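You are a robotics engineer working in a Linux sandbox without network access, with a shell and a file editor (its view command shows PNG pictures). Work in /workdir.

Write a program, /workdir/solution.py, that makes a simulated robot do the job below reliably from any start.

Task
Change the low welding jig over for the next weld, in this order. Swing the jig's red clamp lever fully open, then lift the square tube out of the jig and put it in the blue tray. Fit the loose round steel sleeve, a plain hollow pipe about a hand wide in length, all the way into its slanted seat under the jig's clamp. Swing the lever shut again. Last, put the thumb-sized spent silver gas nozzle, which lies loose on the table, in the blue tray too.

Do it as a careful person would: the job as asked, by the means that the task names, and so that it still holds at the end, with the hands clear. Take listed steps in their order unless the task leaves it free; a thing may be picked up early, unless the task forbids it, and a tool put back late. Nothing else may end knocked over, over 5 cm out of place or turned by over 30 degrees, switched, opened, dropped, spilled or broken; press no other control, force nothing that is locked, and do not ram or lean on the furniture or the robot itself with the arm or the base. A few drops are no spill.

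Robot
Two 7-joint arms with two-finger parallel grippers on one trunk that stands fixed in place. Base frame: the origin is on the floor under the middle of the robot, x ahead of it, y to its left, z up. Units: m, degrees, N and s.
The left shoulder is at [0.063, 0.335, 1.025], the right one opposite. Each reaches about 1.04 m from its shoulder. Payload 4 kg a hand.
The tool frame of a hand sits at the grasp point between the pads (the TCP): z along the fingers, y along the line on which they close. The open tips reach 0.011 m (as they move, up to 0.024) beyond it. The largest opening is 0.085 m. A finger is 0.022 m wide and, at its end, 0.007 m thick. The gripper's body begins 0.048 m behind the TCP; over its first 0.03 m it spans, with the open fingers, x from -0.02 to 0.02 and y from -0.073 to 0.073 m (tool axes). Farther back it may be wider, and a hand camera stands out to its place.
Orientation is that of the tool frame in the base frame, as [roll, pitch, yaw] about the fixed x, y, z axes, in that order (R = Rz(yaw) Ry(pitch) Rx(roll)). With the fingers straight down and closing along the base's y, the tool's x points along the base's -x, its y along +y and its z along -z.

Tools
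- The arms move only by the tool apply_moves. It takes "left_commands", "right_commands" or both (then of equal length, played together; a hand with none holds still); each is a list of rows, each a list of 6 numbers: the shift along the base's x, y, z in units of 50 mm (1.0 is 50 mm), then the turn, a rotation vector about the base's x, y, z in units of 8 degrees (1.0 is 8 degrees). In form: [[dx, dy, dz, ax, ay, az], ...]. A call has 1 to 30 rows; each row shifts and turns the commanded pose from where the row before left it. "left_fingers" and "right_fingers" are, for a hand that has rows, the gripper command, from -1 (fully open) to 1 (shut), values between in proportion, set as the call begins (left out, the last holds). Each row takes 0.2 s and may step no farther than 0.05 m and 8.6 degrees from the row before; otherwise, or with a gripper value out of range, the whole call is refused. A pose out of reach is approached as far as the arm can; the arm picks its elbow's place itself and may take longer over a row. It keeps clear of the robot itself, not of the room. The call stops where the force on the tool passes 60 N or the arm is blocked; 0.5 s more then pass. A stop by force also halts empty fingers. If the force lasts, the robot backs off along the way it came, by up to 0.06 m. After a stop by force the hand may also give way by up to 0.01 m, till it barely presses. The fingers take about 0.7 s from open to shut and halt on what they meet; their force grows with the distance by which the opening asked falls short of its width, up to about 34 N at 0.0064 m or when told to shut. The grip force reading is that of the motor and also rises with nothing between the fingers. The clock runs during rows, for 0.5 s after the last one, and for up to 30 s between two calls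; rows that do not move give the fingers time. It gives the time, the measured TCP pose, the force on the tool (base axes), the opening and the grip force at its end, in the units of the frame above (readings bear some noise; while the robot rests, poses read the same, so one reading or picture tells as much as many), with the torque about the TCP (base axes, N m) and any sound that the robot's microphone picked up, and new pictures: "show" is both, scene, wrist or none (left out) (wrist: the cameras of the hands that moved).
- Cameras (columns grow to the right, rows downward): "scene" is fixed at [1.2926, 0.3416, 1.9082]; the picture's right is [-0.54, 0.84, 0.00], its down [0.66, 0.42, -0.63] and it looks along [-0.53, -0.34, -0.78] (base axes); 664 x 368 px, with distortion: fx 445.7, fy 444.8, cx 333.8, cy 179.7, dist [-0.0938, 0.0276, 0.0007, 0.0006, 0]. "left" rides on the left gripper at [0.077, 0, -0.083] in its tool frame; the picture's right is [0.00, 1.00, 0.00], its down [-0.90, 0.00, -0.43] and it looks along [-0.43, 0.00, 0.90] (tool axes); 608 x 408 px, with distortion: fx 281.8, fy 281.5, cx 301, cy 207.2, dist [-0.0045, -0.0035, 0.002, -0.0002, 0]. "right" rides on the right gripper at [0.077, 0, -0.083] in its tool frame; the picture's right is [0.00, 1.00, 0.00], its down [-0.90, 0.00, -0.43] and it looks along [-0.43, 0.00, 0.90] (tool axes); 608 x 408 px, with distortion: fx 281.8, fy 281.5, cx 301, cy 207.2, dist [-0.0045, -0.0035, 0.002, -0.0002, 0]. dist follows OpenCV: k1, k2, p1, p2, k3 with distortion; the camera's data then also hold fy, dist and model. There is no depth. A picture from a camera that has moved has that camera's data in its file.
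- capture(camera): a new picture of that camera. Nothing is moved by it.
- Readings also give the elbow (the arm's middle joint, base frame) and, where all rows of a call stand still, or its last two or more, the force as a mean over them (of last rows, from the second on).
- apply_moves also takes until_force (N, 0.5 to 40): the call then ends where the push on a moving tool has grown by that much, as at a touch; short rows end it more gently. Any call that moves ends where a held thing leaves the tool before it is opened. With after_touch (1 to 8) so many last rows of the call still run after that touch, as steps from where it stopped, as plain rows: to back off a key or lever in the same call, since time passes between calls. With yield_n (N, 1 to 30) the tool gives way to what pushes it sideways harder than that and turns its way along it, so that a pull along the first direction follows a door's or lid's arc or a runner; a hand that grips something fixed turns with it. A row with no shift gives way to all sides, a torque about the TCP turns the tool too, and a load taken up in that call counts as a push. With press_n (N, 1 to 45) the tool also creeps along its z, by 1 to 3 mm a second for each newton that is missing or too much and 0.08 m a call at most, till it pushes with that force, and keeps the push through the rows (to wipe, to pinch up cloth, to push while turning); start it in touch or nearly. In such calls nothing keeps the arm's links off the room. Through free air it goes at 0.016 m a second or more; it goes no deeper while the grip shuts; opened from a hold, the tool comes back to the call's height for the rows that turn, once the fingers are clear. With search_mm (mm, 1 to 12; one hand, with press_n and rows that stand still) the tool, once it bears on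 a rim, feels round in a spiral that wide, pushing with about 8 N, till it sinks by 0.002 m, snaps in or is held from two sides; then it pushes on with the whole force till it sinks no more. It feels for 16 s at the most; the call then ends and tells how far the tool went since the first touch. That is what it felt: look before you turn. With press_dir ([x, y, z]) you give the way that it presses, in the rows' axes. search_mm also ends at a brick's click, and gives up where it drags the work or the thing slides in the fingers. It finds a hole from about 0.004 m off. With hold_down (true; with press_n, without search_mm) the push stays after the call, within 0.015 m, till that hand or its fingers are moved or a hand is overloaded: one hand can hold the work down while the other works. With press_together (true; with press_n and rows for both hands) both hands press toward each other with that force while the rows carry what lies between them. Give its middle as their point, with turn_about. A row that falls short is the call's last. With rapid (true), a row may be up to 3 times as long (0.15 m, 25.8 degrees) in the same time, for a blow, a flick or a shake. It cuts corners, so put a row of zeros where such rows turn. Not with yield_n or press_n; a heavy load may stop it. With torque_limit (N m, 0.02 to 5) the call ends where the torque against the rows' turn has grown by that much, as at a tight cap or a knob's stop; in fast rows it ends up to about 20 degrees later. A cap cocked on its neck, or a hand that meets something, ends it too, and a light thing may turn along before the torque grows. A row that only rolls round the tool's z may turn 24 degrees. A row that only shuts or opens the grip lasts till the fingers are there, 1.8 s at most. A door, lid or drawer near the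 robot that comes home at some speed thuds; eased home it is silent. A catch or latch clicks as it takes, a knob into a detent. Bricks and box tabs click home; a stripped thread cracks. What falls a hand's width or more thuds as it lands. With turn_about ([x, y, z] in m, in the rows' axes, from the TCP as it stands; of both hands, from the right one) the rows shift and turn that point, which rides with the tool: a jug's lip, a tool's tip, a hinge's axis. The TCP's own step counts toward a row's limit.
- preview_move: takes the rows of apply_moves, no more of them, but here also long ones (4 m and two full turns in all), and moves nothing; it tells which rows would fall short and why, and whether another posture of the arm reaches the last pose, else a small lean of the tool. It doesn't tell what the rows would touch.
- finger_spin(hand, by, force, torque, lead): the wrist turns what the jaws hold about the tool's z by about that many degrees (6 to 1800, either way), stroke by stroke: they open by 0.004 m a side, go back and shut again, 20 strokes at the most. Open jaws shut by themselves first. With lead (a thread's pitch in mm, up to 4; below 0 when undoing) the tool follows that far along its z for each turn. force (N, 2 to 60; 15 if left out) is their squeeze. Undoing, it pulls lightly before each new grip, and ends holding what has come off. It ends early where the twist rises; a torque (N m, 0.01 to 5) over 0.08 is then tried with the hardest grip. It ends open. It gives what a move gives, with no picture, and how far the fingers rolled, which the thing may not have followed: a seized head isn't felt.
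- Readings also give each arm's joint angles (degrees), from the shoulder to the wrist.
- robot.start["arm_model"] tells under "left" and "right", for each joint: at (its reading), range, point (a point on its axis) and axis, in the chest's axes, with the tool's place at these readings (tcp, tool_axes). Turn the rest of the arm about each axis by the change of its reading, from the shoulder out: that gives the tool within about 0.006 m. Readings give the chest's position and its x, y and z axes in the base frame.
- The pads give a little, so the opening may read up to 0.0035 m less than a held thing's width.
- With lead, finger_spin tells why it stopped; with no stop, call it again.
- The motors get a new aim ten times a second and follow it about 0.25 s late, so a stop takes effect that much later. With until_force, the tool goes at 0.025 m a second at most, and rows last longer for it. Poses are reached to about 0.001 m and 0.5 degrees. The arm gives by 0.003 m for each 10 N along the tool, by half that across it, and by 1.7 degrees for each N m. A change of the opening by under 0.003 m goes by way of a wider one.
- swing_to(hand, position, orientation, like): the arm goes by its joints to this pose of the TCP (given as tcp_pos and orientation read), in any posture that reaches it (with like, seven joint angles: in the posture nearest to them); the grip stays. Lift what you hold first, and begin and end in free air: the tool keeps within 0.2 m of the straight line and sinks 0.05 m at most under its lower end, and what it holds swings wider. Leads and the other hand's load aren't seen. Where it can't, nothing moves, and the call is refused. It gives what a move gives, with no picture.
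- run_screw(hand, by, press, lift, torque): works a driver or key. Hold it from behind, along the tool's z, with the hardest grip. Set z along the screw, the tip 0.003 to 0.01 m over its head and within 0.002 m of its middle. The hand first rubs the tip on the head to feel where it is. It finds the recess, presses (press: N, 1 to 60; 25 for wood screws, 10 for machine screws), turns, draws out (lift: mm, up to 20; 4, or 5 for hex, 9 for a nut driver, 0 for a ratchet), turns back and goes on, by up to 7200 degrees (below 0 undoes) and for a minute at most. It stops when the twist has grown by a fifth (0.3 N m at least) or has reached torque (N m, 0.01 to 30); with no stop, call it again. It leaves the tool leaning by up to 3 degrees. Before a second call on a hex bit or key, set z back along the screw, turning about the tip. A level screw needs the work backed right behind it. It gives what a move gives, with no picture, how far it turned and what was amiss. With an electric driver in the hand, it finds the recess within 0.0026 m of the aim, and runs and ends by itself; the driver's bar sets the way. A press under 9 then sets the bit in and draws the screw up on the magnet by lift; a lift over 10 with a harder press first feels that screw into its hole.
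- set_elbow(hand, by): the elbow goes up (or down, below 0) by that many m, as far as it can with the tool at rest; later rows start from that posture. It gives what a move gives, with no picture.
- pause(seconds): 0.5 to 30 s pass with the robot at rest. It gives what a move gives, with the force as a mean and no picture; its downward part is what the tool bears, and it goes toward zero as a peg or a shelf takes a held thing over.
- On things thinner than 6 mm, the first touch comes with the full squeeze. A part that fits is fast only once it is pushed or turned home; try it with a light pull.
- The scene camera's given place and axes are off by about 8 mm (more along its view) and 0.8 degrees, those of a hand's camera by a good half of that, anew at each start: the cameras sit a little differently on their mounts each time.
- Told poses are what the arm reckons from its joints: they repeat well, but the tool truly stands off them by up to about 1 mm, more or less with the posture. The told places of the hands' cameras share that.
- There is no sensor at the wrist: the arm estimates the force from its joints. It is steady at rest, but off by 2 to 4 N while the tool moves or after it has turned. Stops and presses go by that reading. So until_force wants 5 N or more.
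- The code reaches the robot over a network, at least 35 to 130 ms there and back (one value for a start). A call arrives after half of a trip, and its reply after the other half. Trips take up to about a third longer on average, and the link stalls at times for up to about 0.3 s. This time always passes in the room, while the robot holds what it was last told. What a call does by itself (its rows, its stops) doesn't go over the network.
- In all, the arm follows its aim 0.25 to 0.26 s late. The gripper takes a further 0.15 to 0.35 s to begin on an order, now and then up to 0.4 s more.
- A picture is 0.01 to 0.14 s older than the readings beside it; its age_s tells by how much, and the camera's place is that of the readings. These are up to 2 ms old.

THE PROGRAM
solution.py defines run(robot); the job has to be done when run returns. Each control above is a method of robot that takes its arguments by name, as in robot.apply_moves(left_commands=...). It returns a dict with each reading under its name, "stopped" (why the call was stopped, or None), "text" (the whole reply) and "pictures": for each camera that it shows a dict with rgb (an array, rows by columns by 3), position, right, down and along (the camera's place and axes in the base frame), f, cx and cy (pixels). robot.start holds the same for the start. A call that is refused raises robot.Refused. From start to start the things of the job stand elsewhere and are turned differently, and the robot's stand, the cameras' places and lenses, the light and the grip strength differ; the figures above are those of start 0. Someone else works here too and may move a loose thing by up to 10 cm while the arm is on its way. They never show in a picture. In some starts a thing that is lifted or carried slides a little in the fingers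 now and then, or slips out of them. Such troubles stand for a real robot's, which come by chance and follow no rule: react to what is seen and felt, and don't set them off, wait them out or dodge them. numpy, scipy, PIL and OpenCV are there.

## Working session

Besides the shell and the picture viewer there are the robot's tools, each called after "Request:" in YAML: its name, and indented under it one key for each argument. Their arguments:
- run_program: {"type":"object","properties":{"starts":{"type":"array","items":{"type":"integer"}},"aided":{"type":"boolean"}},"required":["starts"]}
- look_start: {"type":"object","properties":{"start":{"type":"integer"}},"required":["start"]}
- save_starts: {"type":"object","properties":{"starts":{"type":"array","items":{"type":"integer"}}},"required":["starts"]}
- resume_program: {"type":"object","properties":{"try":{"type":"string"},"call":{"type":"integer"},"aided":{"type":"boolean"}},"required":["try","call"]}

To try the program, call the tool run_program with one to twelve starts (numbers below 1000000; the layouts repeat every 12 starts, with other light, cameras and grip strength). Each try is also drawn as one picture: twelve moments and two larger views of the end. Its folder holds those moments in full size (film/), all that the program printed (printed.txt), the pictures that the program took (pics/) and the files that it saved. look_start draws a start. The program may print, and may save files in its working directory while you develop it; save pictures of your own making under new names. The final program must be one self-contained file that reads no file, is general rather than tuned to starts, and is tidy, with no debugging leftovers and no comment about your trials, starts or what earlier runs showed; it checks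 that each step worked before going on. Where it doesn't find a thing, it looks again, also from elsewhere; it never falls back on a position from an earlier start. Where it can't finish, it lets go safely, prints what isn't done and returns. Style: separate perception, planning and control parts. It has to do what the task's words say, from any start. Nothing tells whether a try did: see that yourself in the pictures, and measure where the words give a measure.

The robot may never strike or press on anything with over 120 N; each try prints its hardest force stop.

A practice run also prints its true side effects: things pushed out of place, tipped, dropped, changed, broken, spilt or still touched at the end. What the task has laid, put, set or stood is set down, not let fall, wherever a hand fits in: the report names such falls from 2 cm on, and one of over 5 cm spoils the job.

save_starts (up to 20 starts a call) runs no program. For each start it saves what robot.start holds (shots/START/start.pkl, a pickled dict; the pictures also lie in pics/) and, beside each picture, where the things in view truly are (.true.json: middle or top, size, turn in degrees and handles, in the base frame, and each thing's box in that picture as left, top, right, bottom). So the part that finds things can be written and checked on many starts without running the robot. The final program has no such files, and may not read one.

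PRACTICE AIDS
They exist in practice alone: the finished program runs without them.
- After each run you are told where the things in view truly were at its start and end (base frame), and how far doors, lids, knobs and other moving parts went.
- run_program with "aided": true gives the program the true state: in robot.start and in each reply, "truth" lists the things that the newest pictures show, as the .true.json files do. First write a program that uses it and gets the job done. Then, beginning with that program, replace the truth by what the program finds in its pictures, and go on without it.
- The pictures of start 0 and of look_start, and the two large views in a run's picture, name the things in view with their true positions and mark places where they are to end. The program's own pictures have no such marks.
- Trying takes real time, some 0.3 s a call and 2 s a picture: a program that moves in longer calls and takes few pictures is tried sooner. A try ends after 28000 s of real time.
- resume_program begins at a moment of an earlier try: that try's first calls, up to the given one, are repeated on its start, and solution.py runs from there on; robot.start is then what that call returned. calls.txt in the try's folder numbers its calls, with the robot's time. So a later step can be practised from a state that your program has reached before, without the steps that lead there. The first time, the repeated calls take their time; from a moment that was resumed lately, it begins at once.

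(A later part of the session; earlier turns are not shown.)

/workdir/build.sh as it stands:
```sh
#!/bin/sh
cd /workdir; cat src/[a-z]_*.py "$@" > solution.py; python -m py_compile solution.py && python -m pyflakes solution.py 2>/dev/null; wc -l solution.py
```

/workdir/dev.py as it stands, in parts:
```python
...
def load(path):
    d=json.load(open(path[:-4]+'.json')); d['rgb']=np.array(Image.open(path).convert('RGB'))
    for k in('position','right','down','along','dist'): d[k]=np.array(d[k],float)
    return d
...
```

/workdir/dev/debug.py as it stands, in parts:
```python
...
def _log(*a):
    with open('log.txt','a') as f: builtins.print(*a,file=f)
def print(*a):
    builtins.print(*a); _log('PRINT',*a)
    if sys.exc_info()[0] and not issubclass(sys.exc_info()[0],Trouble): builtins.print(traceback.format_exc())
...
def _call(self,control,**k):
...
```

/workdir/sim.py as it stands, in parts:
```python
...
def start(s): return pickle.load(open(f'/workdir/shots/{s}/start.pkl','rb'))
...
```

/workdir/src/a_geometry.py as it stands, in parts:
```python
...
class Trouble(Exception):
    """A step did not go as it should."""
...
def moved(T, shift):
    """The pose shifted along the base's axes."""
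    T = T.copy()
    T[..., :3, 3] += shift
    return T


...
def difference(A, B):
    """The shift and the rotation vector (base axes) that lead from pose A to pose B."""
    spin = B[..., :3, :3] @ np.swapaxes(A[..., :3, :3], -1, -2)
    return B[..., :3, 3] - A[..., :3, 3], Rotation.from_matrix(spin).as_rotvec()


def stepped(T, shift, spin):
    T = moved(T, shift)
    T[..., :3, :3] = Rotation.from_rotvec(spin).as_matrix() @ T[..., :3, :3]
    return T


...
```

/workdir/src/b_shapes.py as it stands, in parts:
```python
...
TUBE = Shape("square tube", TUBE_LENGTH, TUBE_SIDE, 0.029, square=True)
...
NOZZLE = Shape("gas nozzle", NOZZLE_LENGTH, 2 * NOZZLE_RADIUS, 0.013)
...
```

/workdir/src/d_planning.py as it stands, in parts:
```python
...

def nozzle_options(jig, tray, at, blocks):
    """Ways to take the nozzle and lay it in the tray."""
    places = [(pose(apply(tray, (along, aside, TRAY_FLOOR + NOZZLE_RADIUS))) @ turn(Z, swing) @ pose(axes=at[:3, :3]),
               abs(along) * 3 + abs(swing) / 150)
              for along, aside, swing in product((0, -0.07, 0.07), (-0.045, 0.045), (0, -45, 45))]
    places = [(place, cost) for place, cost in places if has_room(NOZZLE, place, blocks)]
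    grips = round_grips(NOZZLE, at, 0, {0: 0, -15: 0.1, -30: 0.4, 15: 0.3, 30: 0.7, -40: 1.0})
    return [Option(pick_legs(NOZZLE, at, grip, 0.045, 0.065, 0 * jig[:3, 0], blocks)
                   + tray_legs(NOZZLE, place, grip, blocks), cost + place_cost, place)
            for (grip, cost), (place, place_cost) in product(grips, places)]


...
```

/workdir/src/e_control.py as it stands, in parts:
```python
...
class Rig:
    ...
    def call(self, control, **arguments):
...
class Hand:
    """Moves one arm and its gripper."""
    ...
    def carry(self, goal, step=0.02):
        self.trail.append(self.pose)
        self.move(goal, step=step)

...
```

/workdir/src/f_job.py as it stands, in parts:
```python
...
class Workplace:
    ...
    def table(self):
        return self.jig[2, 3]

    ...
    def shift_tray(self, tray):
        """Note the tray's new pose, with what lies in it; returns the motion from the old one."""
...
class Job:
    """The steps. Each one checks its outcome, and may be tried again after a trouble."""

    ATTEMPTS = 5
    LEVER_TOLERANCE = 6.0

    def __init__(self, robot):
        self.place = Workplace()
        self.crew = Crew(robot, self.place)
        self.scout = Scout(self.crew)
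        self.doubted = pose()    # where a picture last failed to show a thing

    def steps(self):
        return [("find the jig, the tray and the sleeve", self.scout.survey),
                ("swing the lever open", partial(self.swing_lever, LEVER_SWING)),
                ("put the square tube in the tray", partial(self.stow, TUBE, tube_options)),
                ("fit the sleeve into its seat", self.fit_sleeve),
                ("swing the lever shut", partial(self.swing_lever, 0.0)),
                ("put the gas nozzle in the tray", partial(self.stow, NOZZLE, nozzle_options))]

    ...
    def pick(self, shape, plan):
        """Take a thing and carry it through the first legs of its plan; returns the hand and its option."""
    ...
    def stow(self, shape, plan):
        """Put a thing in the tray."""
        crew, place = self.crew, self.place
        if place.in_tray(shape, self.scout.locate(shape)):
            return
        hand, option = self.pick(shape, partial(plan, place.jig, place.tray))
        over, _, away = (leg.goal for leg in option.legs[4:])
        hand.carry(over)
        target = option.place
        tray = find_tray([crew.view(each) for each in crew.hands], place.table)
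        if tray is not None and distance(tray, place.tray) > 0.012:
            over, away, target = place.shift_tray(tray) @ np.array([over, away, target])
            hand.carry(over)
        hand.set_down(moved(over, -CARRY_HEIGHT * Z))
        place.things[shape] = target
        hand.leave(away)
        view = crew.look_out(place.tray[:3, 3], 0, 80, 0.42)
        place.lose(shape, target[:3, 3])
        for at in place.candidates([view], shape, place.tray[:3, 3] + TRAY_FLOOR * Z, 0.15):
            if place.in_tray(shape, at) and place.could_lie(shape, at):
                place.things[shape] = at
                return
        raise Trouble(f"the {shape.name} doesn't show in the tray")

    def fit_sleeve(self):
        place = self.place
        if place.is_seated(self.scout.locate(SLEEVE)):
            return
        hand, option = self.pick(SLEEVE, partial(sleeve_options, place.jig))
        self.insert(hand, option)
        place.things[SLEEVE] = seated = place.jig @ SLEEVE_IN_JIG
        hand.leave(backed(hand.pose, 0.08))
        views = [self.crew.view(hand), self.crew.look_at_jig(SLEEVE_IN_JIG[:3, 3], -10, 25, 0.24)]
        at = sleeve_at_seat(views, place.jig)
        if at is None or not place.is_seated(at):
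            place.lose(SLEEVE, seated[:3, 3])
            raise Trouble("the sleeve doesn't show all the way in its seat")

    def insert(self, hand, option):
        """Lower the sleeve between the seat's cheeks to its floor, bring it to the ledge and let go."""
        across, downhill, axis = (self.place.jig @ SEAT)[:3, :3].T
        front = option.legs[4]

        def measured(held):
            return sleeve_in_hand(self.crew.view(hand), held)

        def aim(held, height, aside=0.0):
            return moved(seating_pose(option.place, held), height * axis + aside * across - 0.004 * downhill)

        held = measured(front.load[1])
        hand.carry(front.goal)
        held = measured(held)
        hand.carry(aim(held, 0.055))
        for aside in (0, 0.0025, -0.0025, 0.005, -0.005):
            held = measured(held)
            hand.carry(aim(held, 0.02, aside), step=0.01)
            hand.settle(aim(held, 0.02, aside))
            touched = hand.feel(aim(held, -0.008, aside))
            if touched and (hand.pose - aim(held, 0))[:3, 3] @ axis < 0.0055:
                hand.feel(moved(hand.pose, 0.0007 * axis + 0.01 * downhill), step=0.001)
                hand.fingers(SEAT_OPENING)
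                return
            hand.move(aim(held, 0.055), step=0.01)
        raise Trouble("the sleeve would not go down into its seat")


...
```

```bash
cd /workdir && cut -c1-230 runs/008_*21*/log.txt | head -230
```

```text
survey/overview/move l t 1.8 [0.3298, 0.1121, 1.0911] [-180.0, 0.2, 179.8] F [-1.1, -1.2, -0.1] w 0.0851 q [12, 6, -30, 92, 3, 82, 138]  
survey/overview/move r t 2.9 [0.3297, -0.2616, 1.1235] [-180.0, 0.2, 179.9] F [1.2, -0.2, 1.3] w 0.0851 q [113, -30, 60, 98, 26, 97, 127]  
  = rank 500 (0.570, opt0.00) 0.3s
  = joint_way 1 0.0s
survey/overview/park/go/swing r t 6.3 [0.2956, -0.3041, 1.1379] [166.6, -24.8, 115.2] F [2.1, 2.0, 0.5] w 0.0851 q [60, -27, 55, 105, -6, 86, 106]  
survey/overview/park/go/swing r t 9.4 [0.3502, -0.4055, 1.2093] [179.9, -55.3, 34.9] F [4.5, 1.1, 0.2] w 0.0851 q [7, -24, 50, 111, -37, 74, 85]  
  = rank 500 (0.335, opt0.00) 0.3s
  = joint_way 1 0.0s
survey/overview/park/go/swing l t 13.1 [0.3503, 0.4058, 1.2096] [-179.8, -55.4, -35.0] F [-2.7, -4.7, 1.3] w 0.0851 q [-38, -12, 25, 111, -50, 90, 102]  
shot 0 left survey/overview
shot 1 right survey/overview
shot 2 left survey/overview
shot 3 right survey/overview
shot 4 scene survey/overview
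  = find_jig [[0.8359, -0.1705, 0.7045] z[0.0, 0.0, 1.0] yaw0.0] 3.6s
  = rank 500 (0.414, opt0.00) 0.2s
  = joint_way 2 0.2s
survey/look_at_jig/look/begin/go/swing r t 22.9 [0.4857, -0.1429, 0.96] [-174.1, -13.5, 24.0] F [2.3, 1.4, -0.5] w 0.0851 q [38, 18, 26, 105, -22, 48, 23]  
survey/look_at_jig/look/begin/go/swing r t 25.3 [0.7203, -0.071, 1.029] [-179.7, -45.4, 9.8] F [2.8, 1.5, 0.3] w 0.0851 q [42, 32, 26, 87, -7, 20, -10]  
shot 5 right survey/look_at_jig/look
  = rank 480 (0.462, opt0.00) 0.1s
  = joint_way 1 0.0s
survey/look_at_jig/look/begin/go/swing r t 28.9 [0.7127, -0.0048, 0.9099] [-163.1, -63.4, -4.8] F [3.9, 0.9, 1.3] w 0.0851 q [44, 47, 15, 104, -23, -33, -7]  
survey/look_at_jig/look/begin/go/swing r t 32.3 [0.628, -0.0686, 0.8859] [179.6, -85.4, 5.5] F [4.4, 1.5, -0.3] w 0.0851 q [47, 62, 7, 122, -38, -85, -7]  
shot 6 right survey/look_at_jig/look
  = rank 500 (0.751, opt0.00) 0.3s
  = joint_way 2 0.2s
survey/look_at_jig/look/begin/park/go/swing r t 35.6 [0.6216, -0.2162, 0.8773] [167.6, -56.7, 7.1] F [2.5, 0.9, -0.4] w 0.0851 q [28, 39, 3, 128, -38, -46, 15]  
survey/look_at_jig/look/begin/park/go/swing r t 38.2 [0.5156, -0.2685, 0.9047] [175.6, -35.8, 10.3] F [2.0, 1.0, -1.3] w 0.0851 q [10, 17, 0, 133, -39, -8, 38]  
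survey/look_at_jig/look/begin/park/go/swing r t 41.5 [0.4688, -0.3771, 1.0125] [-170.0, -34.2, 9.6] F [3.0, 0.6, 0.0] w 0.0851 q [-20, 3, 8, 122, -46, 42, 72]  
survey/look_at_jig/look/begin/park/go/swing r t 44.8 [0.3505, -0.4058, 1.2096] [-179.7, -55.5, 34.7] F [3.2, 1.3, 1.2] w 0.0851 q [-51, -11, 15, 110, -51, 93, 104]  
  = rank 500 (0.620, opt0.00) 0.2s
  = joint_way 1 0.0s
survey/look_at_jig/look/begin/go/swing l t 49.1 [0.582, 0.3767, 1.0699] [168.8, -21.9, -0.7] F [-3.1, -5.9, 2.1] w 0.0851 q [10, 18, 34, 89, -32, 63, 36]  
survey/look_at_jig/look/begin/go/swing l t 53.1 [0.7179, -0.0509, 1.0294] [179.9, -45.5, -0.1] F [-2.1, -5.1, 2.3] w 0.0851 q [64, 48, 51, 67, -16, 38, -29]  
shot 7 left survey/look_at_jig/look
  = rank 500 (0.490, opt0.00) 0.1s
  = joint_way 1 0.0s
survey/look_at_jig/look/begin/go/swing l t 57.1 [0.7219, -0.0988, 0.8967] [161.8, -62.6, 3.4] F [-3.5, -4.8, 1.5] w 0.0851 q [58, 55, 28, 90, -28, -21, -14]  
survey/look_at_jig/look/begin/go/swing l t 60.7 [0.6301, -0.0139, 0.8856] [179.8, -85.6, -9.8] F [-1.5, -4.7, 0.8] w 0.0851 q [51, 62, 5, 114, -39, -80, -1]  
shot 8 left survey/look_at_jig/look
  = rank 500 (0.532, opt0.00) 0.3s
  = joint_way 2 0.2s
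survey/look_at_jig/look/begin/go/swing l t 64.7 [0.8175, 0.0655, 1.061] [-153.2, -82.5, -26.5] F [-1.8, -5.7, 3.4] w 0.0851 q [13, 50, -30, 88, -41, -59, 50]  
survey/look_at_jig/look/begin/go/swing l t 67.4 [0.8136, 0.0535, 0.9106] [-175.8, -62.5, -34.4] F [-1.1, -4.3, 2.9] w 0.0851 q [-10, 61, -46, 87, -23, -21, 64]  
survey/look_at_jig/look/begin/go/swing l t 69.9 [0.7458, 0.1061, 0.9374] [179.5, -70.5, -59.6] F [-2.1, -4.1, 2.1] w 0.0851 q [-35, 76, -69, 85, -11, 15, 89]  
shot 9 left survey/look_at_jig/look
  = rank 500 (0.217, opt0.00) 0.2s
  = joint_way 1 0.0s
survey/look_at_jig/look/begin/go/swing l t 72.5 [0.7055, 0.0196, 1.0109] [-142.2, -20.5, -120.3] F [-1.8, -4.0, 1.5] w 0.0851 q [-5, 42, -38, 75, 0, 34, 96]  
shot 10 left survey/look_at_jig/look
  = survey_jig ([[0.8359, -0.173, 0.7049] z[0.0, 0.0, 1.0] yaw-0.1], {'right': '[[0.0015, 0.0001, 0.0028] z[0.003, -0.001, 1.0] yaw0.1]', 'left': '[[-0.0025, -0.0002, 0.0099] z[0.004, 0.005, 1.0] yaw-0.1]'}) 3.9s
  = find_tray [[0.459, 0.1187, 0.7049] z[0.0, 0.0, 1.0] yaw89.8] 2.9s
  = rank 500 (0.332, opt0.00) 0.1s
  = joint_way 1 0.0s
survey/locate/seek/look_out/look/begin/go/swing l t 84.8 [0.583, -0.1355, 0.9649] [-160.5, -31.5, -90.9] F [-0.8, -3.0, 2.3] w 0.0851 q [26, 38, -18, 82, -1, 27, 50]  
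survey/locate/seek/look_out/look/begin/go/swing l t 87.9 [0.4466, -0.2351, 0.9635] [-179.8, -37.4, -56.0] F [-3.2, -3.1, 1.3] w 0.0851 q [56, 33, 1, 89, -3, 20, 3]  
shot 11 left survey/locate/seek/look_out/look
  = find_loose ((0.544, [[0.4974, -0.3097, 0.7549] z[0.0, 0.0, 1.0] yaw0.0]), (0.454, [[0.3149, -0.1867, 0.7234] z[0.002, 1.0, 0.0] yaw0.0]), (0.336, [[0.389, -0.3893, 0.7234] z[1.0, 0.001, 0.0] yaw0.0]), (0.331, [[0.5223, -0.4309
  = rank 500 (0.371, opt0.00) 0.2s
  = joint_way 1 0.0s
survey/locate/seek/look_out/look/begin/go/swing l t 98.6 [0.5527, -0.1879, 0.9053] [-163.9, -49.5, -74.3] F [-1.9, -2.9, 2.2] w 0.0851 q [39, 41, -6, 100, 27, -13, -4]  
survey/locate/seek/look_out/look/begin/go/swing l t 101.0 [0.4737, -0.1625, 0.8797] [-179.8, -65.5, -80.9] F [-1.6, -0.9, -2.5] w 0.0851 q [21, 50, -13, 110, 61, -46, -14]  
shot 12 left survey/locate/seek/look_out/look
  = find_loose ((0.645, [[0.4971, -0.3097, 0.7551] z[0.0, 0.0, 1.0] yaw0.0]), (0.222, [[0.4964, -0.3025, 0.7235] z[-0.211, 0.977, 0.0] yaw0.0]), (0.199, [[0.4995, -0.3188, 0.7234] z[-0.239, 0.971, 0.0] yaw0.0]), (0.155, [[0.5289, 
  = pin_down [[0.4971, -0.3097, 0.7551] z[0.0, 0.0, 1.0] yaw0.0] 0.6s
  = rank 500 (0.513, opt0.00) 0.2s
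  = joint_way 1 0.0s
swing_lever/begin/park/go/swing l t 104.3 [0.5726, 0.1717, 1.1275] [-155.7, -70.7, -86.5] F [-2.8, -1.6, 0.7] w 0.0851 q [-14, 20, 2, 110, 95, -69, -45]  
swing_lever/begin/park/go/swing l t 106.7 [0.3501, 0.4055, 1.2094] [179.8, -55.6, -34.7] F [-0.9, -5.6, 2.4] w 0.0851 q [-46, -11, 19, 111, 129, -92, -77]  
  = rank 77 (0.836, opt0.00) 0.3s
  = joint_way 2 0.3s
swing_lever/begin/go/fingers r t 108.8 [0.3508, -0.406, 1.2092] [180.0, -55.4, 35.0] F [3.3, 2.3, 0.1] w 0.0504 q [-51, -11, 15, 110, -51, 93, 104]  
swing_lever/begin/go/swing r t 111.8 [0.4854, -0.3136, 1.021] [-168.0, -32.5, 24.4] F [1.8, 0.8, 1.6] w 0.0504 q [-28, 8, -9, 114, -40, 50, 71]  
swing_lever/begin/go/swing r t 114.7 [0.5218, -0.054, 0.9418] [-163.4, -37.0, 25.8] F [3.7, 1.0, 0.0] w 0.0504 q [-10, 27, -39, 117, -26, 7, 35]  
swing_lever/begin/go/swing r t 117.5 [0.6934, -0.1345, 0.9065] [-170.2, -57.1, 1.2] F [2.9, 1.8, 0.4] w 0.0504 q [6, 41, -19, 114, -24, -35, 20]  
swing_lever/begin/go/swing r t 120.4 [0.7516, -0.1733, 0.9626] [83.4, -90.0, 96.6] F [3.0, 0.7, 1.1] w 0.0504 q [22, 54, -1, 112, -22, -78, 5]  
shot 13 right swing_lever
  = lever_angle -0.471 0.0s
swing_lever/reach/feel r t 124.4 [0.832, -0.173, 0.9627] [-81.4, -90.0, -98.7] F [0.4, 0.4, -0.1] w 0.0499 q [19, 58, 1, 97, -20, -66, 8]  
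swing_lever/grip/fingers r t 126.2 [0.8316, -0.1726, 0.9624] [-102.5, -90.0, -77.5] F [1.4, 1.6, -1.2] w 0.0189 q [19, 58, 1, 97, -20, -66, 8]  
swing_lever/move r t 129.9 [0.8315, -0.2261, 0.9347] [-90.0, -34.9, -89.8] F [0.4, 2.9, 2.8] w 0.0189 q [1, 63, -17, 99, -9, -73, -37]  
swing_lever/fingers r t 131.3 [0.8324, -0.2277, 0.9349] [-90.5, -34.0, -90.1] F [0.2, -0.7, 2.0] w 0.0499 q [1, 62, -18, 99, -10, -73, -37]  
swing_lever/leave/move r t 133.2 [0.7519, -0.2277, 0.9337] [-90.0, -33.8, -90.3] F [1.1, -1.2, 1.5] w 0.0499 q [2, 61, -18, 114, -11, -87, -39]  
shot 14 right swing_lever/lever_angle
  = lever_angle 54.131 0.0s
  = rank 500 (0.750, opt0.00) 0.2s
  = joint_way 2 0.2s
swing_lever/park/go/fingers r t 135.3 [0.7519, -0.2282, 0.9339] [-89.9, -34.1, -90.0] F [0.8, 0.4, 1.7] w 0.0851 q [2, 61, -18, 114, -10, -87, -39]  
swing_lever/park/go/swing r t 137.5 [0.613, -0.1385, 1.4015] [-32.6, -30.3, -95.9] F [0.9, -0.6, 5.8] w 0.0851 q [-8, 27, -26, 113, 20, -93, -46]  
swing_lever/park/go/swing r t 141.0 [0.506, -0.2096, 1.3724] [-2.2, -73.8, -117.1] F [0.7, -1.7, 3.2] w 0.0851 q [-31, 8, -6, 112, 74, -93, -61]  
swing_lever/park/go/swing r t 144.5 [0.35, -0.4056, 1.2092] [-179.8, -55.8, 34.8] F [0.7, 1.5, 0.8] w 0.0851 q [-51, -11, 15, 110, 128, -93, -76]  
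  = rank 119 (1.437, opt0.00) 0.6s
  = joint_way 1 0.0s
stow/pick/begin/go/fingers l t 146.5 [0.3505, 0.4057, 1.209] [179.7, -55.6, -34.8] F [-2.4, -3.8, 3.7] w 0.0665 q [-46, -11, 19, 110, 129, -92, -77]  
REFUSED stow/pick/begin/go/swing swing_to was refused: it found no way there; nothing moved
stow/pick/begin/go/swing/swing l t 148.0 [0.4209, 0.3667, 1.2388] [170.7, -66.2, -33.8] F [-1.9, -4.0, 0.6] w 0.0665 q [-40, -4, 15, 109, 116, -92, -76]  
stow/pick/begin/go/swing/swing l t 149.4 [0.4817, 0.3249, 1.2672] [148.4, -75.9, -18.2] F [-1.8, -3.4, -0.1] w 0.0665 q [-35, 4, 11, 107, 103, -92, -76]  
stow/pick/begin/go/swing/swing l t 150.8 [0.5355, 0.2839, 1.291] [91.6, -77.8, 33.5] F [-1.4, -3.0, 0.9] w 0.0665 q [-30, 11, 6, 106, 90, -91, -75]  
stow/pick/begin/go/swing/swing l t 152.2 [0.5858, 0.247, 1.3078] [57.5, -69.4, 63.7] F [-3.7, -2.5, -0.6] w 0.0665 q [-23, 19, 4, 104, 76, -91, -74]  
REFUSED stow/pick/begin/go/swing swing_to was refused: it found no way there; nothing moved
stow/pick/begin/go/swing/swing l t 153.6 [0.6334, 0.2149, 1.3131] [48.2, -57.5, 70.6] F [-1.8, -2.8, -0.5] w 0.0665 q [-18, 27, -2, 102, 64, -90, -73]  
stow/pick/begin/go/swing/swing l t 155.2 [0.6787, 0.1847, 1.3012] [46.3, -45.2, 72.8] F [-2.4, -1.7, -0.3] w 0.0665 q [-10, 34, -2, 102, 50, -92, -72]  
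stow/pick/begin/go/swing/swing l t 156.6 [0.7214, 0.1544, 1.2691] [47.6, -33.3, 73.5] F [-1.8, -0.4, -1.8] w 0.0665 q [-5, 42, -8, 100, 37, -91, -70]  
stow/pick/begin/go/swing/swing l t 158.0 [0.7563, 0.1231, 1.2136] [52.1, -22.4, 74.0] F [-1.9, -1.0, -0.7] w 0.0665 q [2, 49, -9, 98, 24, -92, -70]  
stow/pick/begin/go/swing l t 161.5 [0.7191, 0.0176, 0.8169] [90.0, 0.0, 90.0] F [-2.2, -2.5, -0.7] w 0.0665 q [28, 79, -20, 92, -30, -92, -68]  
shot 15 left stow/pick/make_sure
  = is_still_at True 0.1s
stow/pick/reach/feel l t 166.8 [0.8297, 0.0175, 0.8169] [90.0, 0.0, 90.0] F [0.0, -0.3, 0.1] w 0.0665 q [25, 82, -18, 73, -27, -75, -63]  
stow/pick/grip/fingers l t 168.8 [0.8297, 0.0175, 0.8173] [89.9, 0.0, 90.0] F [-0.8, 0.1, -0.2] w 0.04 q [25, 82, -18, 73, -27, -75, -63]  
stow/pick/carry/move l t 171.3 [0.8292, 0.0177, 0.8619] [90.0, 0.0, 90.0] F [0.7, -1.1, -4.3] w 0.04 q [24, 77, -19, 77, -28, -74, -61]  
stow/pick/carry/move l t 173.4 [0.7292, 0.0173, 0.8612] [90.1, 0.1, 89.7] F [0.4, -1.5, 1.6] w 0.04 q [27, 73, -21, 94, -31, -89, -66]  
stow/carry/move l t 178.6 [0.4095, 0.1272, 0.8058] [-180.0, 0.1, 89.9] F [-0.3, -3.6, 1.8] w 0.04 q [-7, 49, -58, 112, -126, -52, 10]  
shot 16 left stow
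shot 17 right stow
  = find_tray [[0.4607, 0.1191, 0.7049] z[0.0, 0.0, 1.0] yaw89.6] 4.0s
stow/set_down/move l t 184.8 [0.4092, 0.1278, 0.7611] [-179.9, 0.0, 89.5] F [-1.5, -0.2, 3.5] w 0.04 q [-4, 53, -52, 114, -120, -47, 6]  
stow/set_down/feel l t 188.6 [0.4096, 0.1274, 0.7377] [-179.8, 0.0, 89.5] F [0.6, -0.5, 0.5] w 0.04 q [-2, 55, -50, 114, -116, -44, 4] stopped in row 16 (left hand): the force on the tool changed by as much as was asked; the comma
stow/set_down/fingers l t 190.9 [0.4086, 0.1277, 0.7353] [-179.7, 0.0, 89.5] F [-1.1, -2.0, -1.1] w 0.0607 q [-2, 55, -49, 114, -116, -44, 3]  
stow/leave/move l t 193.3 [0.4093, 0.1271, 0.8365] [179.6, -0.1, 90.0] F [0.2, 0.2, 0.9] w 0.0607 q [-8, 45, -60, 111, -130, -55, 13]  
  = rank 500 (1.117, opt0.60) 0.3s
  = joint_way 1 0.0s
stow/look_out/look/begin/go/fingers l t 195.0 [0.4093, 0.127, 0.8364] [179.6, -0.1, 90.0] F [1.0, 0.1, 2.0] w 0.0851 q [-8, 45, -60, 111, -130, -55, 13]  
stow/look_out/look/begin/go/swing l t 197.8 [0.5677, 0.0322, 0.9196] [141.3, -9.9, 55.8] F [1.3, -1.3, -2.5] w 0.0851 q [13, 31, -30, 112, -88, -22, 10]  
stow/look_out/look/begin/go/swing l t 200.7 [0.5165, -0.0245, 1.003] [145.0, -29.6, 10.9] F [1.2, -1.6, -0.5] w 0.0851 q [31, 17, -4, 113, -46, 8, 8]  
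stow/look_out/look/begin/go/swing l t 203.6 [0.4392, 0.1304, 1.0174] [179.8, -23.6, -28.4] F [0.4, -1.8, -0.4] w 0.0851 q [47, 3, 21, 114, -4, 39, 4]  
shot 18 left stow/look_out/look
  = find_loose ((0.519, [[0.4099, 0.1217, 0.7289] z[-0.0, 1.0, 0.0] yaw0.0]), (0.509, [[0.4099, 0.121, 0.7289] z[-0.002, 1.0, 0.0] yaw0.0]), (0.494, [[0.4098, 0.1197, 0.7289] z[-0.004, 1.0, 0.0] yaw0.0]), (0.464, [[0.4096, 0.1778,
  = rank 374 (0.820, opt0.00) 1.3s
  = joint_way 1 0.0s
fit_sleeve/pick/begin/go/fingers l t 209.0 [0.4391, 0.1301, 1.0172] [179.8, -23.5, -28.4] F [0.0, -1.3, -0.4] w 0.0704 q [47, 3, 21, 114, -3, 39, 4]  
fit_sleeve/pick/begin/go/swing l t 212.0 [0.5213, -0.05, 0.9298] [-170.3, -41.3, -49.7] F [0.9, -0.8, -1.2] w 0.0704 q [49, 27, 10, 114, 0, -2, 4]  
fit_sleeve/pick/begin/go/swing l t 214.8 [0.4492, -0.2278, 0.8362] [179.9, -60.1, -59.9] F [1.3, 0.4, -2.4] w 0.0704 q [50, 51, -2, 113, 9, -44, -1]  
shot 19 left fit_sleeve/pick/make_sure
  = is_still_at True 0.1s
fit_sleeve/pick/reach/feel l t 219.9 [0.4977, -0.3091, 0.7814] [-179.9, -59.8, -60.1] F [1.1, -1.0, 2.3] w 0.0704 q [52, 62, -2, 92, 9, -34, -2]  
fit_sleeve/pick/reach/settle/move l t 220.6 [0.4967, -0.3091, 0.7808] [-179.9, -59.8, -60.1] F [0.8, -1.3, 1.6] w 0.0704 q [52, 62, -2, 92, 9, -34, -2]  
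fit_sleeve/pick/reach/settle/move l t 221.4 [0.4971, -0.31, 0.7806] [-180.0, -60.2, -59.9] F [0.7, -0.7, 1.8] w 0.0704 q [52, 63, -2, 92, 9, -35, -2]  
fit_sleeve/pick/reach/settle/move l t 222.1 [0.4981, -0.3097, 0.782] [-180.0, -60.3, -59.9] F [-0.1, -1.0, 0.3] w 0.0704 q [52, 62, -2, 92, 9, -35, -2]  
shot 20 left fit_sleeve/pick/make_sure
  = is_still_at True 0.1s
fit_sleeve/pick/grip/fingers l t 223.8 [0.498, -0.31, 0.7823] [-179.5, -60.0, -60.3] F [1.1, -1.0, 2.4] w 0.0375 q [52, 62, -2, 92, 9, -34, -2]  
fit_sleeve/pick/carry/move l t 225.8 [0.4967, -0.3096, 0.8305] [-179.9, -60.0, -60.0] F [-1.0, -2.1, -3.2] w 0.0375 q [51, 56, -3, 94, 9, -30, -2]  
fit_sleeve/pick/carry/move l t 226.5 [0.4969, -0.3099, 0.831] [179.5, -59.9, -59.9] F [0.0, -2.5, -2.4] w 0.0375 q [51, 56, -4, 93, 10, -30, -3]  
shot 21 left fit_sleeve/insert/measured
  = sleeve_in_hand [[-0.0219, -0.0004, 0.0115] z[0.862, 0.003, -0.507] yaw-73.5] 0.9s
fit_sleeve/insert/carry/move l t 231.6 [0.7165, -0.0523, 0.8838] [120.3, -41.0, 48.5] F [-0.9, -2.0, -2.5] w 0.0375 q [32, 53, -6, 100, -24, -43, -28]  
shot 22 left fit_sleeve/insert/measured
  = sleeve_in_hand [[-0.0223, -0.0004, 0.012] z[0.864, 0.005, -0.504] yaw-73.5] 0.7s
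fit_sleeve/insert/carry/move l t 234.4 [0.8372, -0.0559, 0.8851] [120.3, -40.7, 48.1] F [1.6, -1.0, -1.0] w 0.0375 q [27, 61, -5, 76, -21, -26, -26]  
shot 23 left fit_sleeve/insert/measured
  = sleeve_in_hand [[-0.0223, -0.0004, 0.012] z[0.864, 0.007, -0.504] yaw-73.4] 0.6s
fit_sleeve/insert/carry/move l t 236.4 [0.8366, -0.0801, 0.8594] [119.7, -40.6, 48.6] F [-0.3, -0.4, -3.5] w 0.0375 q [29, 65, -4, 72, -23, -27, -25]  
fit_sleeve/insert/settle/move l t 237.2 [0.8378, -0.0792, 0.8596] [120.2, -40.1, 48.3] F [0.6, -3.0, -2.6] w 0.0375 q [29, 65, -4, 72, -23, -26, -25]  
fit_sleeve/insert/settle/move l t 237.9 [0.837, -0.08, 0.8602] [120.5, -40.9, 48.0] F [-1.0, -1.3, -2.7] w 0.0375 q [30, 64, -3, 72, -24, -26, -25]  
fit_sleeve/insert/settle/move l t 239.5 [0.8368, -0.079, 0.8598] [120.4, -40.3, 48.6] F [0.7, -1.6, -2.3] w 0.0375 q [30, 64, -3, 72, -24, -26, -25]  
fit_sleeve/insert/feel l t 242.5 [0.8369, -0.092, 0.8467] [119.6, -40.6, 49.1] F [-2.7, 1.4, 2.1] w 0.0375 q [31, 67, -2, 70, -26, -27, -25] stopped in row 12 (left hand): the force on the tool changed by as much as was asked; the
fit_sleeve/insert/feel l t 245.2 [0.8365, -0.088, 0.8439] [119.3, -40.3, 49.0] F [0.2, -4.8, -2.0] w 0.0375 q [30, 67, -4, 71, -23, -28, -26]  
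fit_sleeve/insert/fingers l t 247.8 [0.8365, -0.0881, 0.8428] [119.9, -40.5, 48.6] F [2.7, -1.2, -1.4] w 0.052 q [30, 67, -3, 71, -24, -27, -25]  
fit_sleeve/leave/move l t 249.7 [0.7677, -0.0575, 0.8707] [119.8, -40.4, 48.7] F [3.7, -0.3, -2.7] w 0.052 q [29, 58, -6, 90, -21, -37, -28]  
shot 24 left fit_sleeve
  = rank 500 (0.247, opt0.00) 0.2s
  = joint_way 1 0.0s
fit_sleeve/look_at_jig/look/begin/go/fingers l t 251.6 [0.7675, -0.0576, 0.8704] [119.9, -40.4, 48.6] F [1.9, 1.5, -2.4] w 0.0851 q [29, 58, -6, 90, -21, -37, -28]  
fit_sleeve/look_at_jig/look/begin/go/swing l t 254.4 [0.705, -0.0828, 0.8479] [9.0, -89.6, 160.8] F [2.5, -0.1, -3.7] w 0.0851 q [46, 73, -1, 90, -37, -77, 11]  
shot 25 left fit_sleeve/look_at_jig/look
  = sleeve_at_seat [[0.8348, -0.1058, 0.8243] z[0.007, 0.662, 0.75] yaw-0.7] 0.1s
  = rank 500 (0.726, opt0.00) 0.2s
  = joint_way 1 0.0s
swing_lever/begin/park/go/swing l t 258.3 [0.7973, 0.277, 0.8998] [-158.9, -53.3, -17.5] F [3.0, -0.8, -0.9] w 0.0851 q [12, 45, 3, 97, -41, -21, 41]  
swing_lever/begin/park/go/swing l t 261.9 [0.6041, 0.4711, 1.0247] [-178.2, -38.6, -13.3] F [2.0, -0.3, -0.5] w 0.0851 q [-21, 17, 7, 104, -45, 36, 72]  
swing_lever/begin/park/go/swing l t 265.6 [0.3504, 0.4059, 1.2089] [-179.8, -55.5, -35.3] F [2.5, 0.4, -1.3] w 0.0851 q [-51, -11, 15, 110, -51, 93, 104]  
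  = rank 93 (0.728, opt0.00) 0.2s
  = joint_way 2 0.1s
swing_lever/begin/go/fingers r t 267.4 [0.3503, -0.4056, 1.2091] [-179.7, -55.8, 34.8] F [0.4, 1.3, 1.5] w 0.0499 q [-51, -11, 15, 110, 128, -93, -76]  
REFUSED swing_lever/begin/go/swing swing_to was refused: it found no way there; nothing moved
swing_lever/begin/go/swing/swing r t 268.9 [0.4083, -0.3576, 1.2491] [178.0, -68.5, 44.2] F [-0.5, 0.7, 1.0] w 0.0499 q [-46, -7, 12, 111, 114, -92, -72]  
swing_lever/begin/go/swing/swing r t 270.4 [0.4533, -0.3127, 1.2931] [175.2, -81.0, 52.3] F [1.4, 0.1, 0.4] w 0.0499 q [-40, -3, 8, 112, 101, -92, -69]  
swing_lever/begin/go/swing/swing r t 271.8 [0.4886, -0.2729, 1.3343] [-1.3, -86.5, -127.5] F [0.8, -1.6, 2.0] w 0.0499 q [-35, 2, 3, 113, 87, -91, -66]  
swing_lever/begin/go/swing/swing r t 273.3 [0.5185, -0.2432, 1.3697] [-9.8, -75.3, -117.0] F [1.2, -0.3, 2.2] w 0.0499 q [-23, 6, 7, 113, 73, -91, -63]  
REFUSED swing_lever/begin/go/swing swing_to was refused: it found no way there; nothing moved
swing_lever/begin/go/swing/swing r t 274.7 [0.5471, -0.2199, 1.3946] [-15.1, -64.3, -111.6] F [2.0, -0.1, 2.9] w 0.0499 q [-18, 10, 2, 114, 59, -90, -59]  
swing_lever/begin/go/swing/swing r t 276.2 [0.5764, -0.2013, 1.4047] [-21.3, -54.8, -107.3] F [1.2, -0.5, 2.8] w 0.0499 q [-10, 14, 1, 115, 46, -89, -56]  
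swing_lever/begin/go/swing/swing r t 277.8 [0.6056, -0.1854, 1.3972] [-28.4, -46.0, -104.6] F [1.0, -0.7, 2.8] w 0.0499 q [-3, 18, -2, 116, 31, -89, -52]  
swing_lever/begin/go/swing/swing r t 279.2 [0.634, -0.1672, 1.3721] [-36.7, -39.3, -101.6] F [2.7, -1.6, 3.2] w 0.0499 q [4, 22, -4, 117, 17, -88, -49]  
swing_lever/begin/go/swing r t 281.6 [0.752, -0.2268, 0.9338] [-89.9, -35.2, -89.9] F [-0.5, 0.5, 1.9] w 0.0499 q [13, 58, -2, 115, -14, -84, -51]  
shot 26 right swing_lever
  = lever_angle 54.168 0.0s
swing_lever/reach/feel r t 285.4 [0.832, -0.2272, 0.9363] [-90.0, -34.9, -90.3] F [0.5, 0.1, -0.5] w 0.0499 q [12, 61, -2, 99, -14, -71, -49]  
swing_lever/reach/settle/move r t 286.1 [0.832, -0.227, 0.9344] [-90.0, -34.9, -90.3] F [0.1, 0.8, -0.3] w 0.0499 q [12, 61, -2, 99, -14, -71, -49]  
swing_lever/grip/fingers r t 287.7 [0.8321, -0.2268, 0.9352] [-90.0, -35.0, -90.3] F [-0.3, 0.0, 0.2] w 0.0189 q [12, 61, -2, 99, -13, -71, -49]  
swing_lever/move r t 291.4 [0.8321, -0.1722, 0.9636] [-28.2, -90.0, -152.2] F [0.9, -0.2, -0.3] w 0.0189 q [30, 59, 17, 98, -23, -61, -4]  
swing_lever/fingers r t 293.0 [0.8318, -0.1715, 0.9629] [98.4, -89.0, 81.2] F [1.1, 0.8, -3.1] w 0.0504 q [30, 59, 18, 98, -23, -62, -4]  
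swing_lever/leave/move r t 295.1 [0.7513, -0.1718, 0.963] [101.7, -89.1, 78.5] F [-0.4, 0.2, -2.8] w 0.0504 q [34, 55, 16, 113, -24, -73, -6]  
shot 27 right swing_lever/lever_angle
  = lever_angle -0.499 0.0s
  = rank 500 (0.709, opt0.00) 0.3s
  = joint_way 2 0.3s
swing_lever/park/go/fingers r t 297.1 [0.7515, -0.172, 0.9627] [101.1, -89.1, 79.0] F [0.0, 0.3, -1.4] w 0.0851 q [34, 55, 16, 113, -24, -73, -6]  
swing_lever/park/go/swing r t 300.6 [0.675, -0.2284, 0.8757] [-179.5, -45.5, 2.4] F [-0.7, 1.0, -2.9] w 0.0851 q [10, 36, -4, 114, -30, -18, 24]  
swing_lever/park/go/swing r t 304.1 [0.4798, -0.1138, 0.9876] [-158.1, -32.6, 31.3] F [0.5, 0.2, -1.7] w 0.0851 q [-17, 18, -29, 114, -43, 37, 61]  
swing_lever/park/go/swing r t 307.6 [0.3502, -0.4061, 1.2092] [179.9, -55.2, 35.1] F [0.2, 1.8, -1.3] w 0.0851 q [-53, -11, 13, 110, -51, 93, 104]  
  = rank 500 (0.359, opt0.00) 0.2s
  = joint_way 1 0.0s
stow/locate/seek/look_out/look/begin/go/swing l t 311.2 [0.5033, 0.3676, 1.0374] [173.1, -25.0, -18.7] F [1.8, 0.1, 1.6] w 0.0851 q [-15, 8, 5, 105, -27, 54, 54]  
stow/locate/seek/look_out/look/begin/go/swing l t 314.5 [0.6266, 0.0477, 0.9635] [180.0, -37.2, -27.0] F [2.3, 0.8, -2.2] w 0.0851 q [27, 28, 1, 99, -3, 16, 4]  
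shot 28 left stow/locate/seek/look_out/look
  = find_loose ((0.833, [[0.7562, 0.0852, 0.7159] z[-0.951, 0.309, 0.0] yaw0.0]), (0.832, [[0.8552, -0.1858, 0.7159] z[-0.309, 0.951, 0.0] yaw0.0]), (0.640, [[0.8722, 0.0962, 0.7159] z[-0.208, 0.978, 0.0] yaw0.0]), (0.637, [[0.872
  = rank 500 (0.370, opt0.00) 0.1s
  = joint_way 1 0.0s
stow/locate/seek/look_out/look/begin/go/swing l t 317.6 [0.6992, 0.1712, 0.862] [-166.4, -45.5, -43.3] F [2.4, -1.7, -1.1] w 0.0851 q [2, 42, -9, 108, 26, -16, 3]  
stow/locate/seek/look_out/look/begin/go/swing l t 319.9 [0.6504, 0.1905, 0.8407] [-179.4, -65.5, -45.2] F [2.5, -0.8, -1.0] w 0.0851 q [-22, 56, -19, 116, 57, -47, 1]  
shot 29 left stow/locate/seek/look_out/look
  = find_loose ((0.870, [[0.7552, 0.0832, 0.7159] z[-0.951, 0.309, 0.0] yaw0.0])) 0.1s
  = pin_down [[0.7552, 0.0832, 0.7159] z[-0.951, 0.309, 0.0] yaw0.0] 0.1s
  = rank 417 (1.215, opt0.10) 0.9s
  = joint_way 2 0.2s
stow/pick/begin/go/fingers l t 322.8 [0.6506, 0.1905, 0.8406] [-179.4, -65.5, -45.2] F [2.3, -1.0, -1.2] w 0.0453 q [-22, 56, -19, 116, 57, -47, 1]  
stow/pick/begin/go/swing l t 325.9 [0.8121, 0.4388, 0.9216] [-156.4, -44.3, -26.7] F [2.5, -2.5, -1.5] w 0.0453 q [-14, 44, -6, 87, 28, 0, 0]  
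stow/pick/begin/go/swing l t 329.1 [0.7236, 0.0933, 0.8402] [-179.8, -15.1, -18.1] F [2.7, -0.3, -1.5] w 0.0453 q [24, 54, 10, 62, -10, 50, 4]  
shot 30 left stow/pick/make_sure
  = is_still_at True 0.1s
stow/pick/reach/feel l t 334.4 [0.7513, 0.0843, 0.7341] [179.8, -14.8, -18.0] F [0.2, -1.2, 0.1] w 0.0449 q [23, 66, 8, 55, -10, 45, 4]  
stow/pick/reach/settle/move l t 335.2 [0.7511, 0.0843, 0.7338] [179.8, -14.8, -18.0] F [-0.2, -1.3, 0.4] w 0.0449 q [23, 66, 8, 55, -10, 45, 4]  
stow/pick/reach/settle/move l t 335.9 [0.7507, 0.085, 0.7345] [-179.9, -15.2, -18.1] F [-0.5, -1.7, 0.9] w 0.0453 q [23, 66, 8, 56, -10, 44, 4]  
stow/pick/reach/settle/move l t 336.7 [0.7499, 0.0847, 0.7332] [-179.9, -15.2, -18.1] F [-0.6, -2.4, 1.4] w 0.0449 q [23, 66, 8, 56, -10, 43, 4]  
stow/pick/grip/fingers l t 338.2 [0.75, 0.0848, 0.7335] [-179.9, -15.2, -18.1] F [-1.0, -1.0, 1.8] w 0.0205 q [23, 66, 9, 56, -10, 43, 4]  
stow/pick/carry/move l t 340.6 [0.7512, 0.085, 0.7989] [179.9, -14.9, -17.7] F [-0.6, -1.6, -0.9] w 0.0205 q [23, 61, 9, 54, -10, 51, 3]  
stow/pick/carry/move l t 341.3 [0.7505, 0.0846, 0.7996] [179.9, -15.0, -17.7] F [-1.4, -2.5, -1.3] w 0.0205 q [23, 61, 9, 54, -10, 50, 3]  
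stow/carry/move l t 344.5 [0.4998, 0.1202, 0.8068] [-179.8, -14.8, -18.2] F [0.5, -1.3, -0.1] w 0.0205 q [33, 35, 9, 113, -8, 18, -1]  
```

```bash
cd /workdir && python - <<'E'
import re
p='src/f_job.py'; s=open(p).read()
s=s.replace("for aside in (0, 0.0025, -0.0025, 0.005, -0.005):","for aside in (0, -0.0025, 0.0025, -0.005, 0.005):")
s=s.replace("LEVER_TOLERANCE = 6.0","LEVER_TOLERANCE = 8.0")
s=s.replace("""        hand, option = self.pick(shape, partial(plan, place.jig, place.tray))
""","""        hand, option = self.pick(shape, partial(plan, place.tray))
""")
s=s.replace("partial(self.stow, TUBE, tube_options)","self.stow_tube").replace("partial(self.stow, NOZZLE, nozzle_options)","self.stow_nozzle")
s=s.replace('''    def fit_sleeve(self):
''','''    def stow_tube(self):
        self.stow(TUBE, partial(tube_options, self.place.jig))

    def stow_nozzle(self):
        self.stow(NOZZLE, nozzle_options)

    def fit_sleeve(self):
''')
open(p,'w').write(s)
p='src/d_planning.py'; s=open(p).read()
s=s.replace("def nozzle_options(jig, tray, at, blocks):","def nozzle_options(tray, at, blocks):").replace("0.065, 0 * jig[:3, 0], blocks)","0.065, np.zeros(3), blocks)")
open(p,'w').write(s)
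E
cat > dev/faults_body.py <<'E'


# ---- dev only: made-up faults, to exercise the recovery code
_fault=[None]
def _let_fall(hand):
    _log('FAULT let fall',hand.holding.name)
    n=hand.name
    hand.rig.call('apply_moves',**{n+'_commands':[[0.0]*6]*2,n+'_fingers':-1.0})
    hand.rig.call('apply_moves',**{n+'_commands':[[0.0]*6]*2,n+'_fingers':1.0})
_carry0=Hand.carry
def _carry(self,goal,step=0.02):
    f=_fault[0]
    if f and f[0]=='drop' and self.holding and self.holding.name.endswith(f[1]) and len(self.trail)==f[2]:
        _fault[0]=None
        a=self.pose; sh,sp=difference(a,goal)
        _carry0(self,stepped(a,sh*f[3],sp*f[3]),step); _let_fall(self); self._call('pause',seconds=0.5)
    _carry0(self,goal,step)
Hand.carry=_carry
_pick0=Job.pick
def _pick(self,shape,plan):
    f=_fault[0]
    if f and f[0]=='off' and shape.name.endswith(f[1]):
        _fault[0]=None; _log('FAULT off',f)
        self.place.things[shape]=moved(self.place.things[shape],np.array(f[2]))
        if f[3]: self.doubted=self.place.things[shape]
    return _pick0(self,shape,plan)
Job.pick=_pick
_stow0=Job.stow
def _stow(self,shape,plan):
    f=_fault[0]
    if f and f[0]=='tray' and shape.name.endswith(f[1]):
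        _fault[0]=None; _log('FAULT tray',f); self.place.shift_tray(moved(self.place.tray,np.array(f[2])))
    return _stow0(self,shape,plan)
Job.stow=_stow
_insert0=Job.insert
def _insert(self,hand,option):
    f=_fault[0]
    if f and f[0]=='insert':
        _fault[0]=None; _log('FAULT insert')
        hand.carry(option.legs[4].goal); hand.carry(option.legs[5].goal)
        raise Trouble('made-up: would not go down')
    return _insert0(self,hand,option)
Job.insert=_insert
_run1=run
def run(robot):
    key=tuple(round(float(x),4) for x in list(robot.start['left_tcp_pos'])+list(robot.start['right_tcp_pos']))
    _fault[0]=FAULTS.get(key); builtins.print('fault:',_fault[0])
    _run1(robot)
E
cat > mkfault.py <<'E'
import pickle,sys,subprocess
def make(table):
    F={}
    for n,f in table.items():
        s=pickle.load(open(f'shots/{n}/start.pkl','rb'))
        F[tuple(round(float(x),4) for x in list(s['left_tcp_pos'])+list(s['right_tcp_pos']))]=f
    assert len(F)==len(table)
    open('dev/faults.py','w').write(open('dev/faults_body.py').read()+f'FAULTS={F!r}\n')
    subprocess.run(['./build.sh','dev/debug.py','dev/faults.py'])
if __name__=='__main__': make(eval(sys.argv[1]))
E
ls shots; python mkfault.py "{0:('drop','sleeve',1,1.0),1:('drop','sleeve',2,0.6),2:('drop','sleeve',3,1.0),3:('drop','tube',0,1.0),4:('drop','tube',2,0.3),5:('drop','nozzle',1,1.0),6:('drop','nozzle',2,0.4),7:('off','sleeve',(0.05,0.06,0),False),8:('off','nozzle',(-0.05,0.06,0),True),9:('tray','tube',(0.03,0.07,0)),10:('insert',),11:('off','sleeve',(0.015,-0.02,0),False)}"
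```

```text
0
1
10
11
12
13
14
15
16
17
18
19
2
3
4
5
6
7
8
9
1954 solution.py
```

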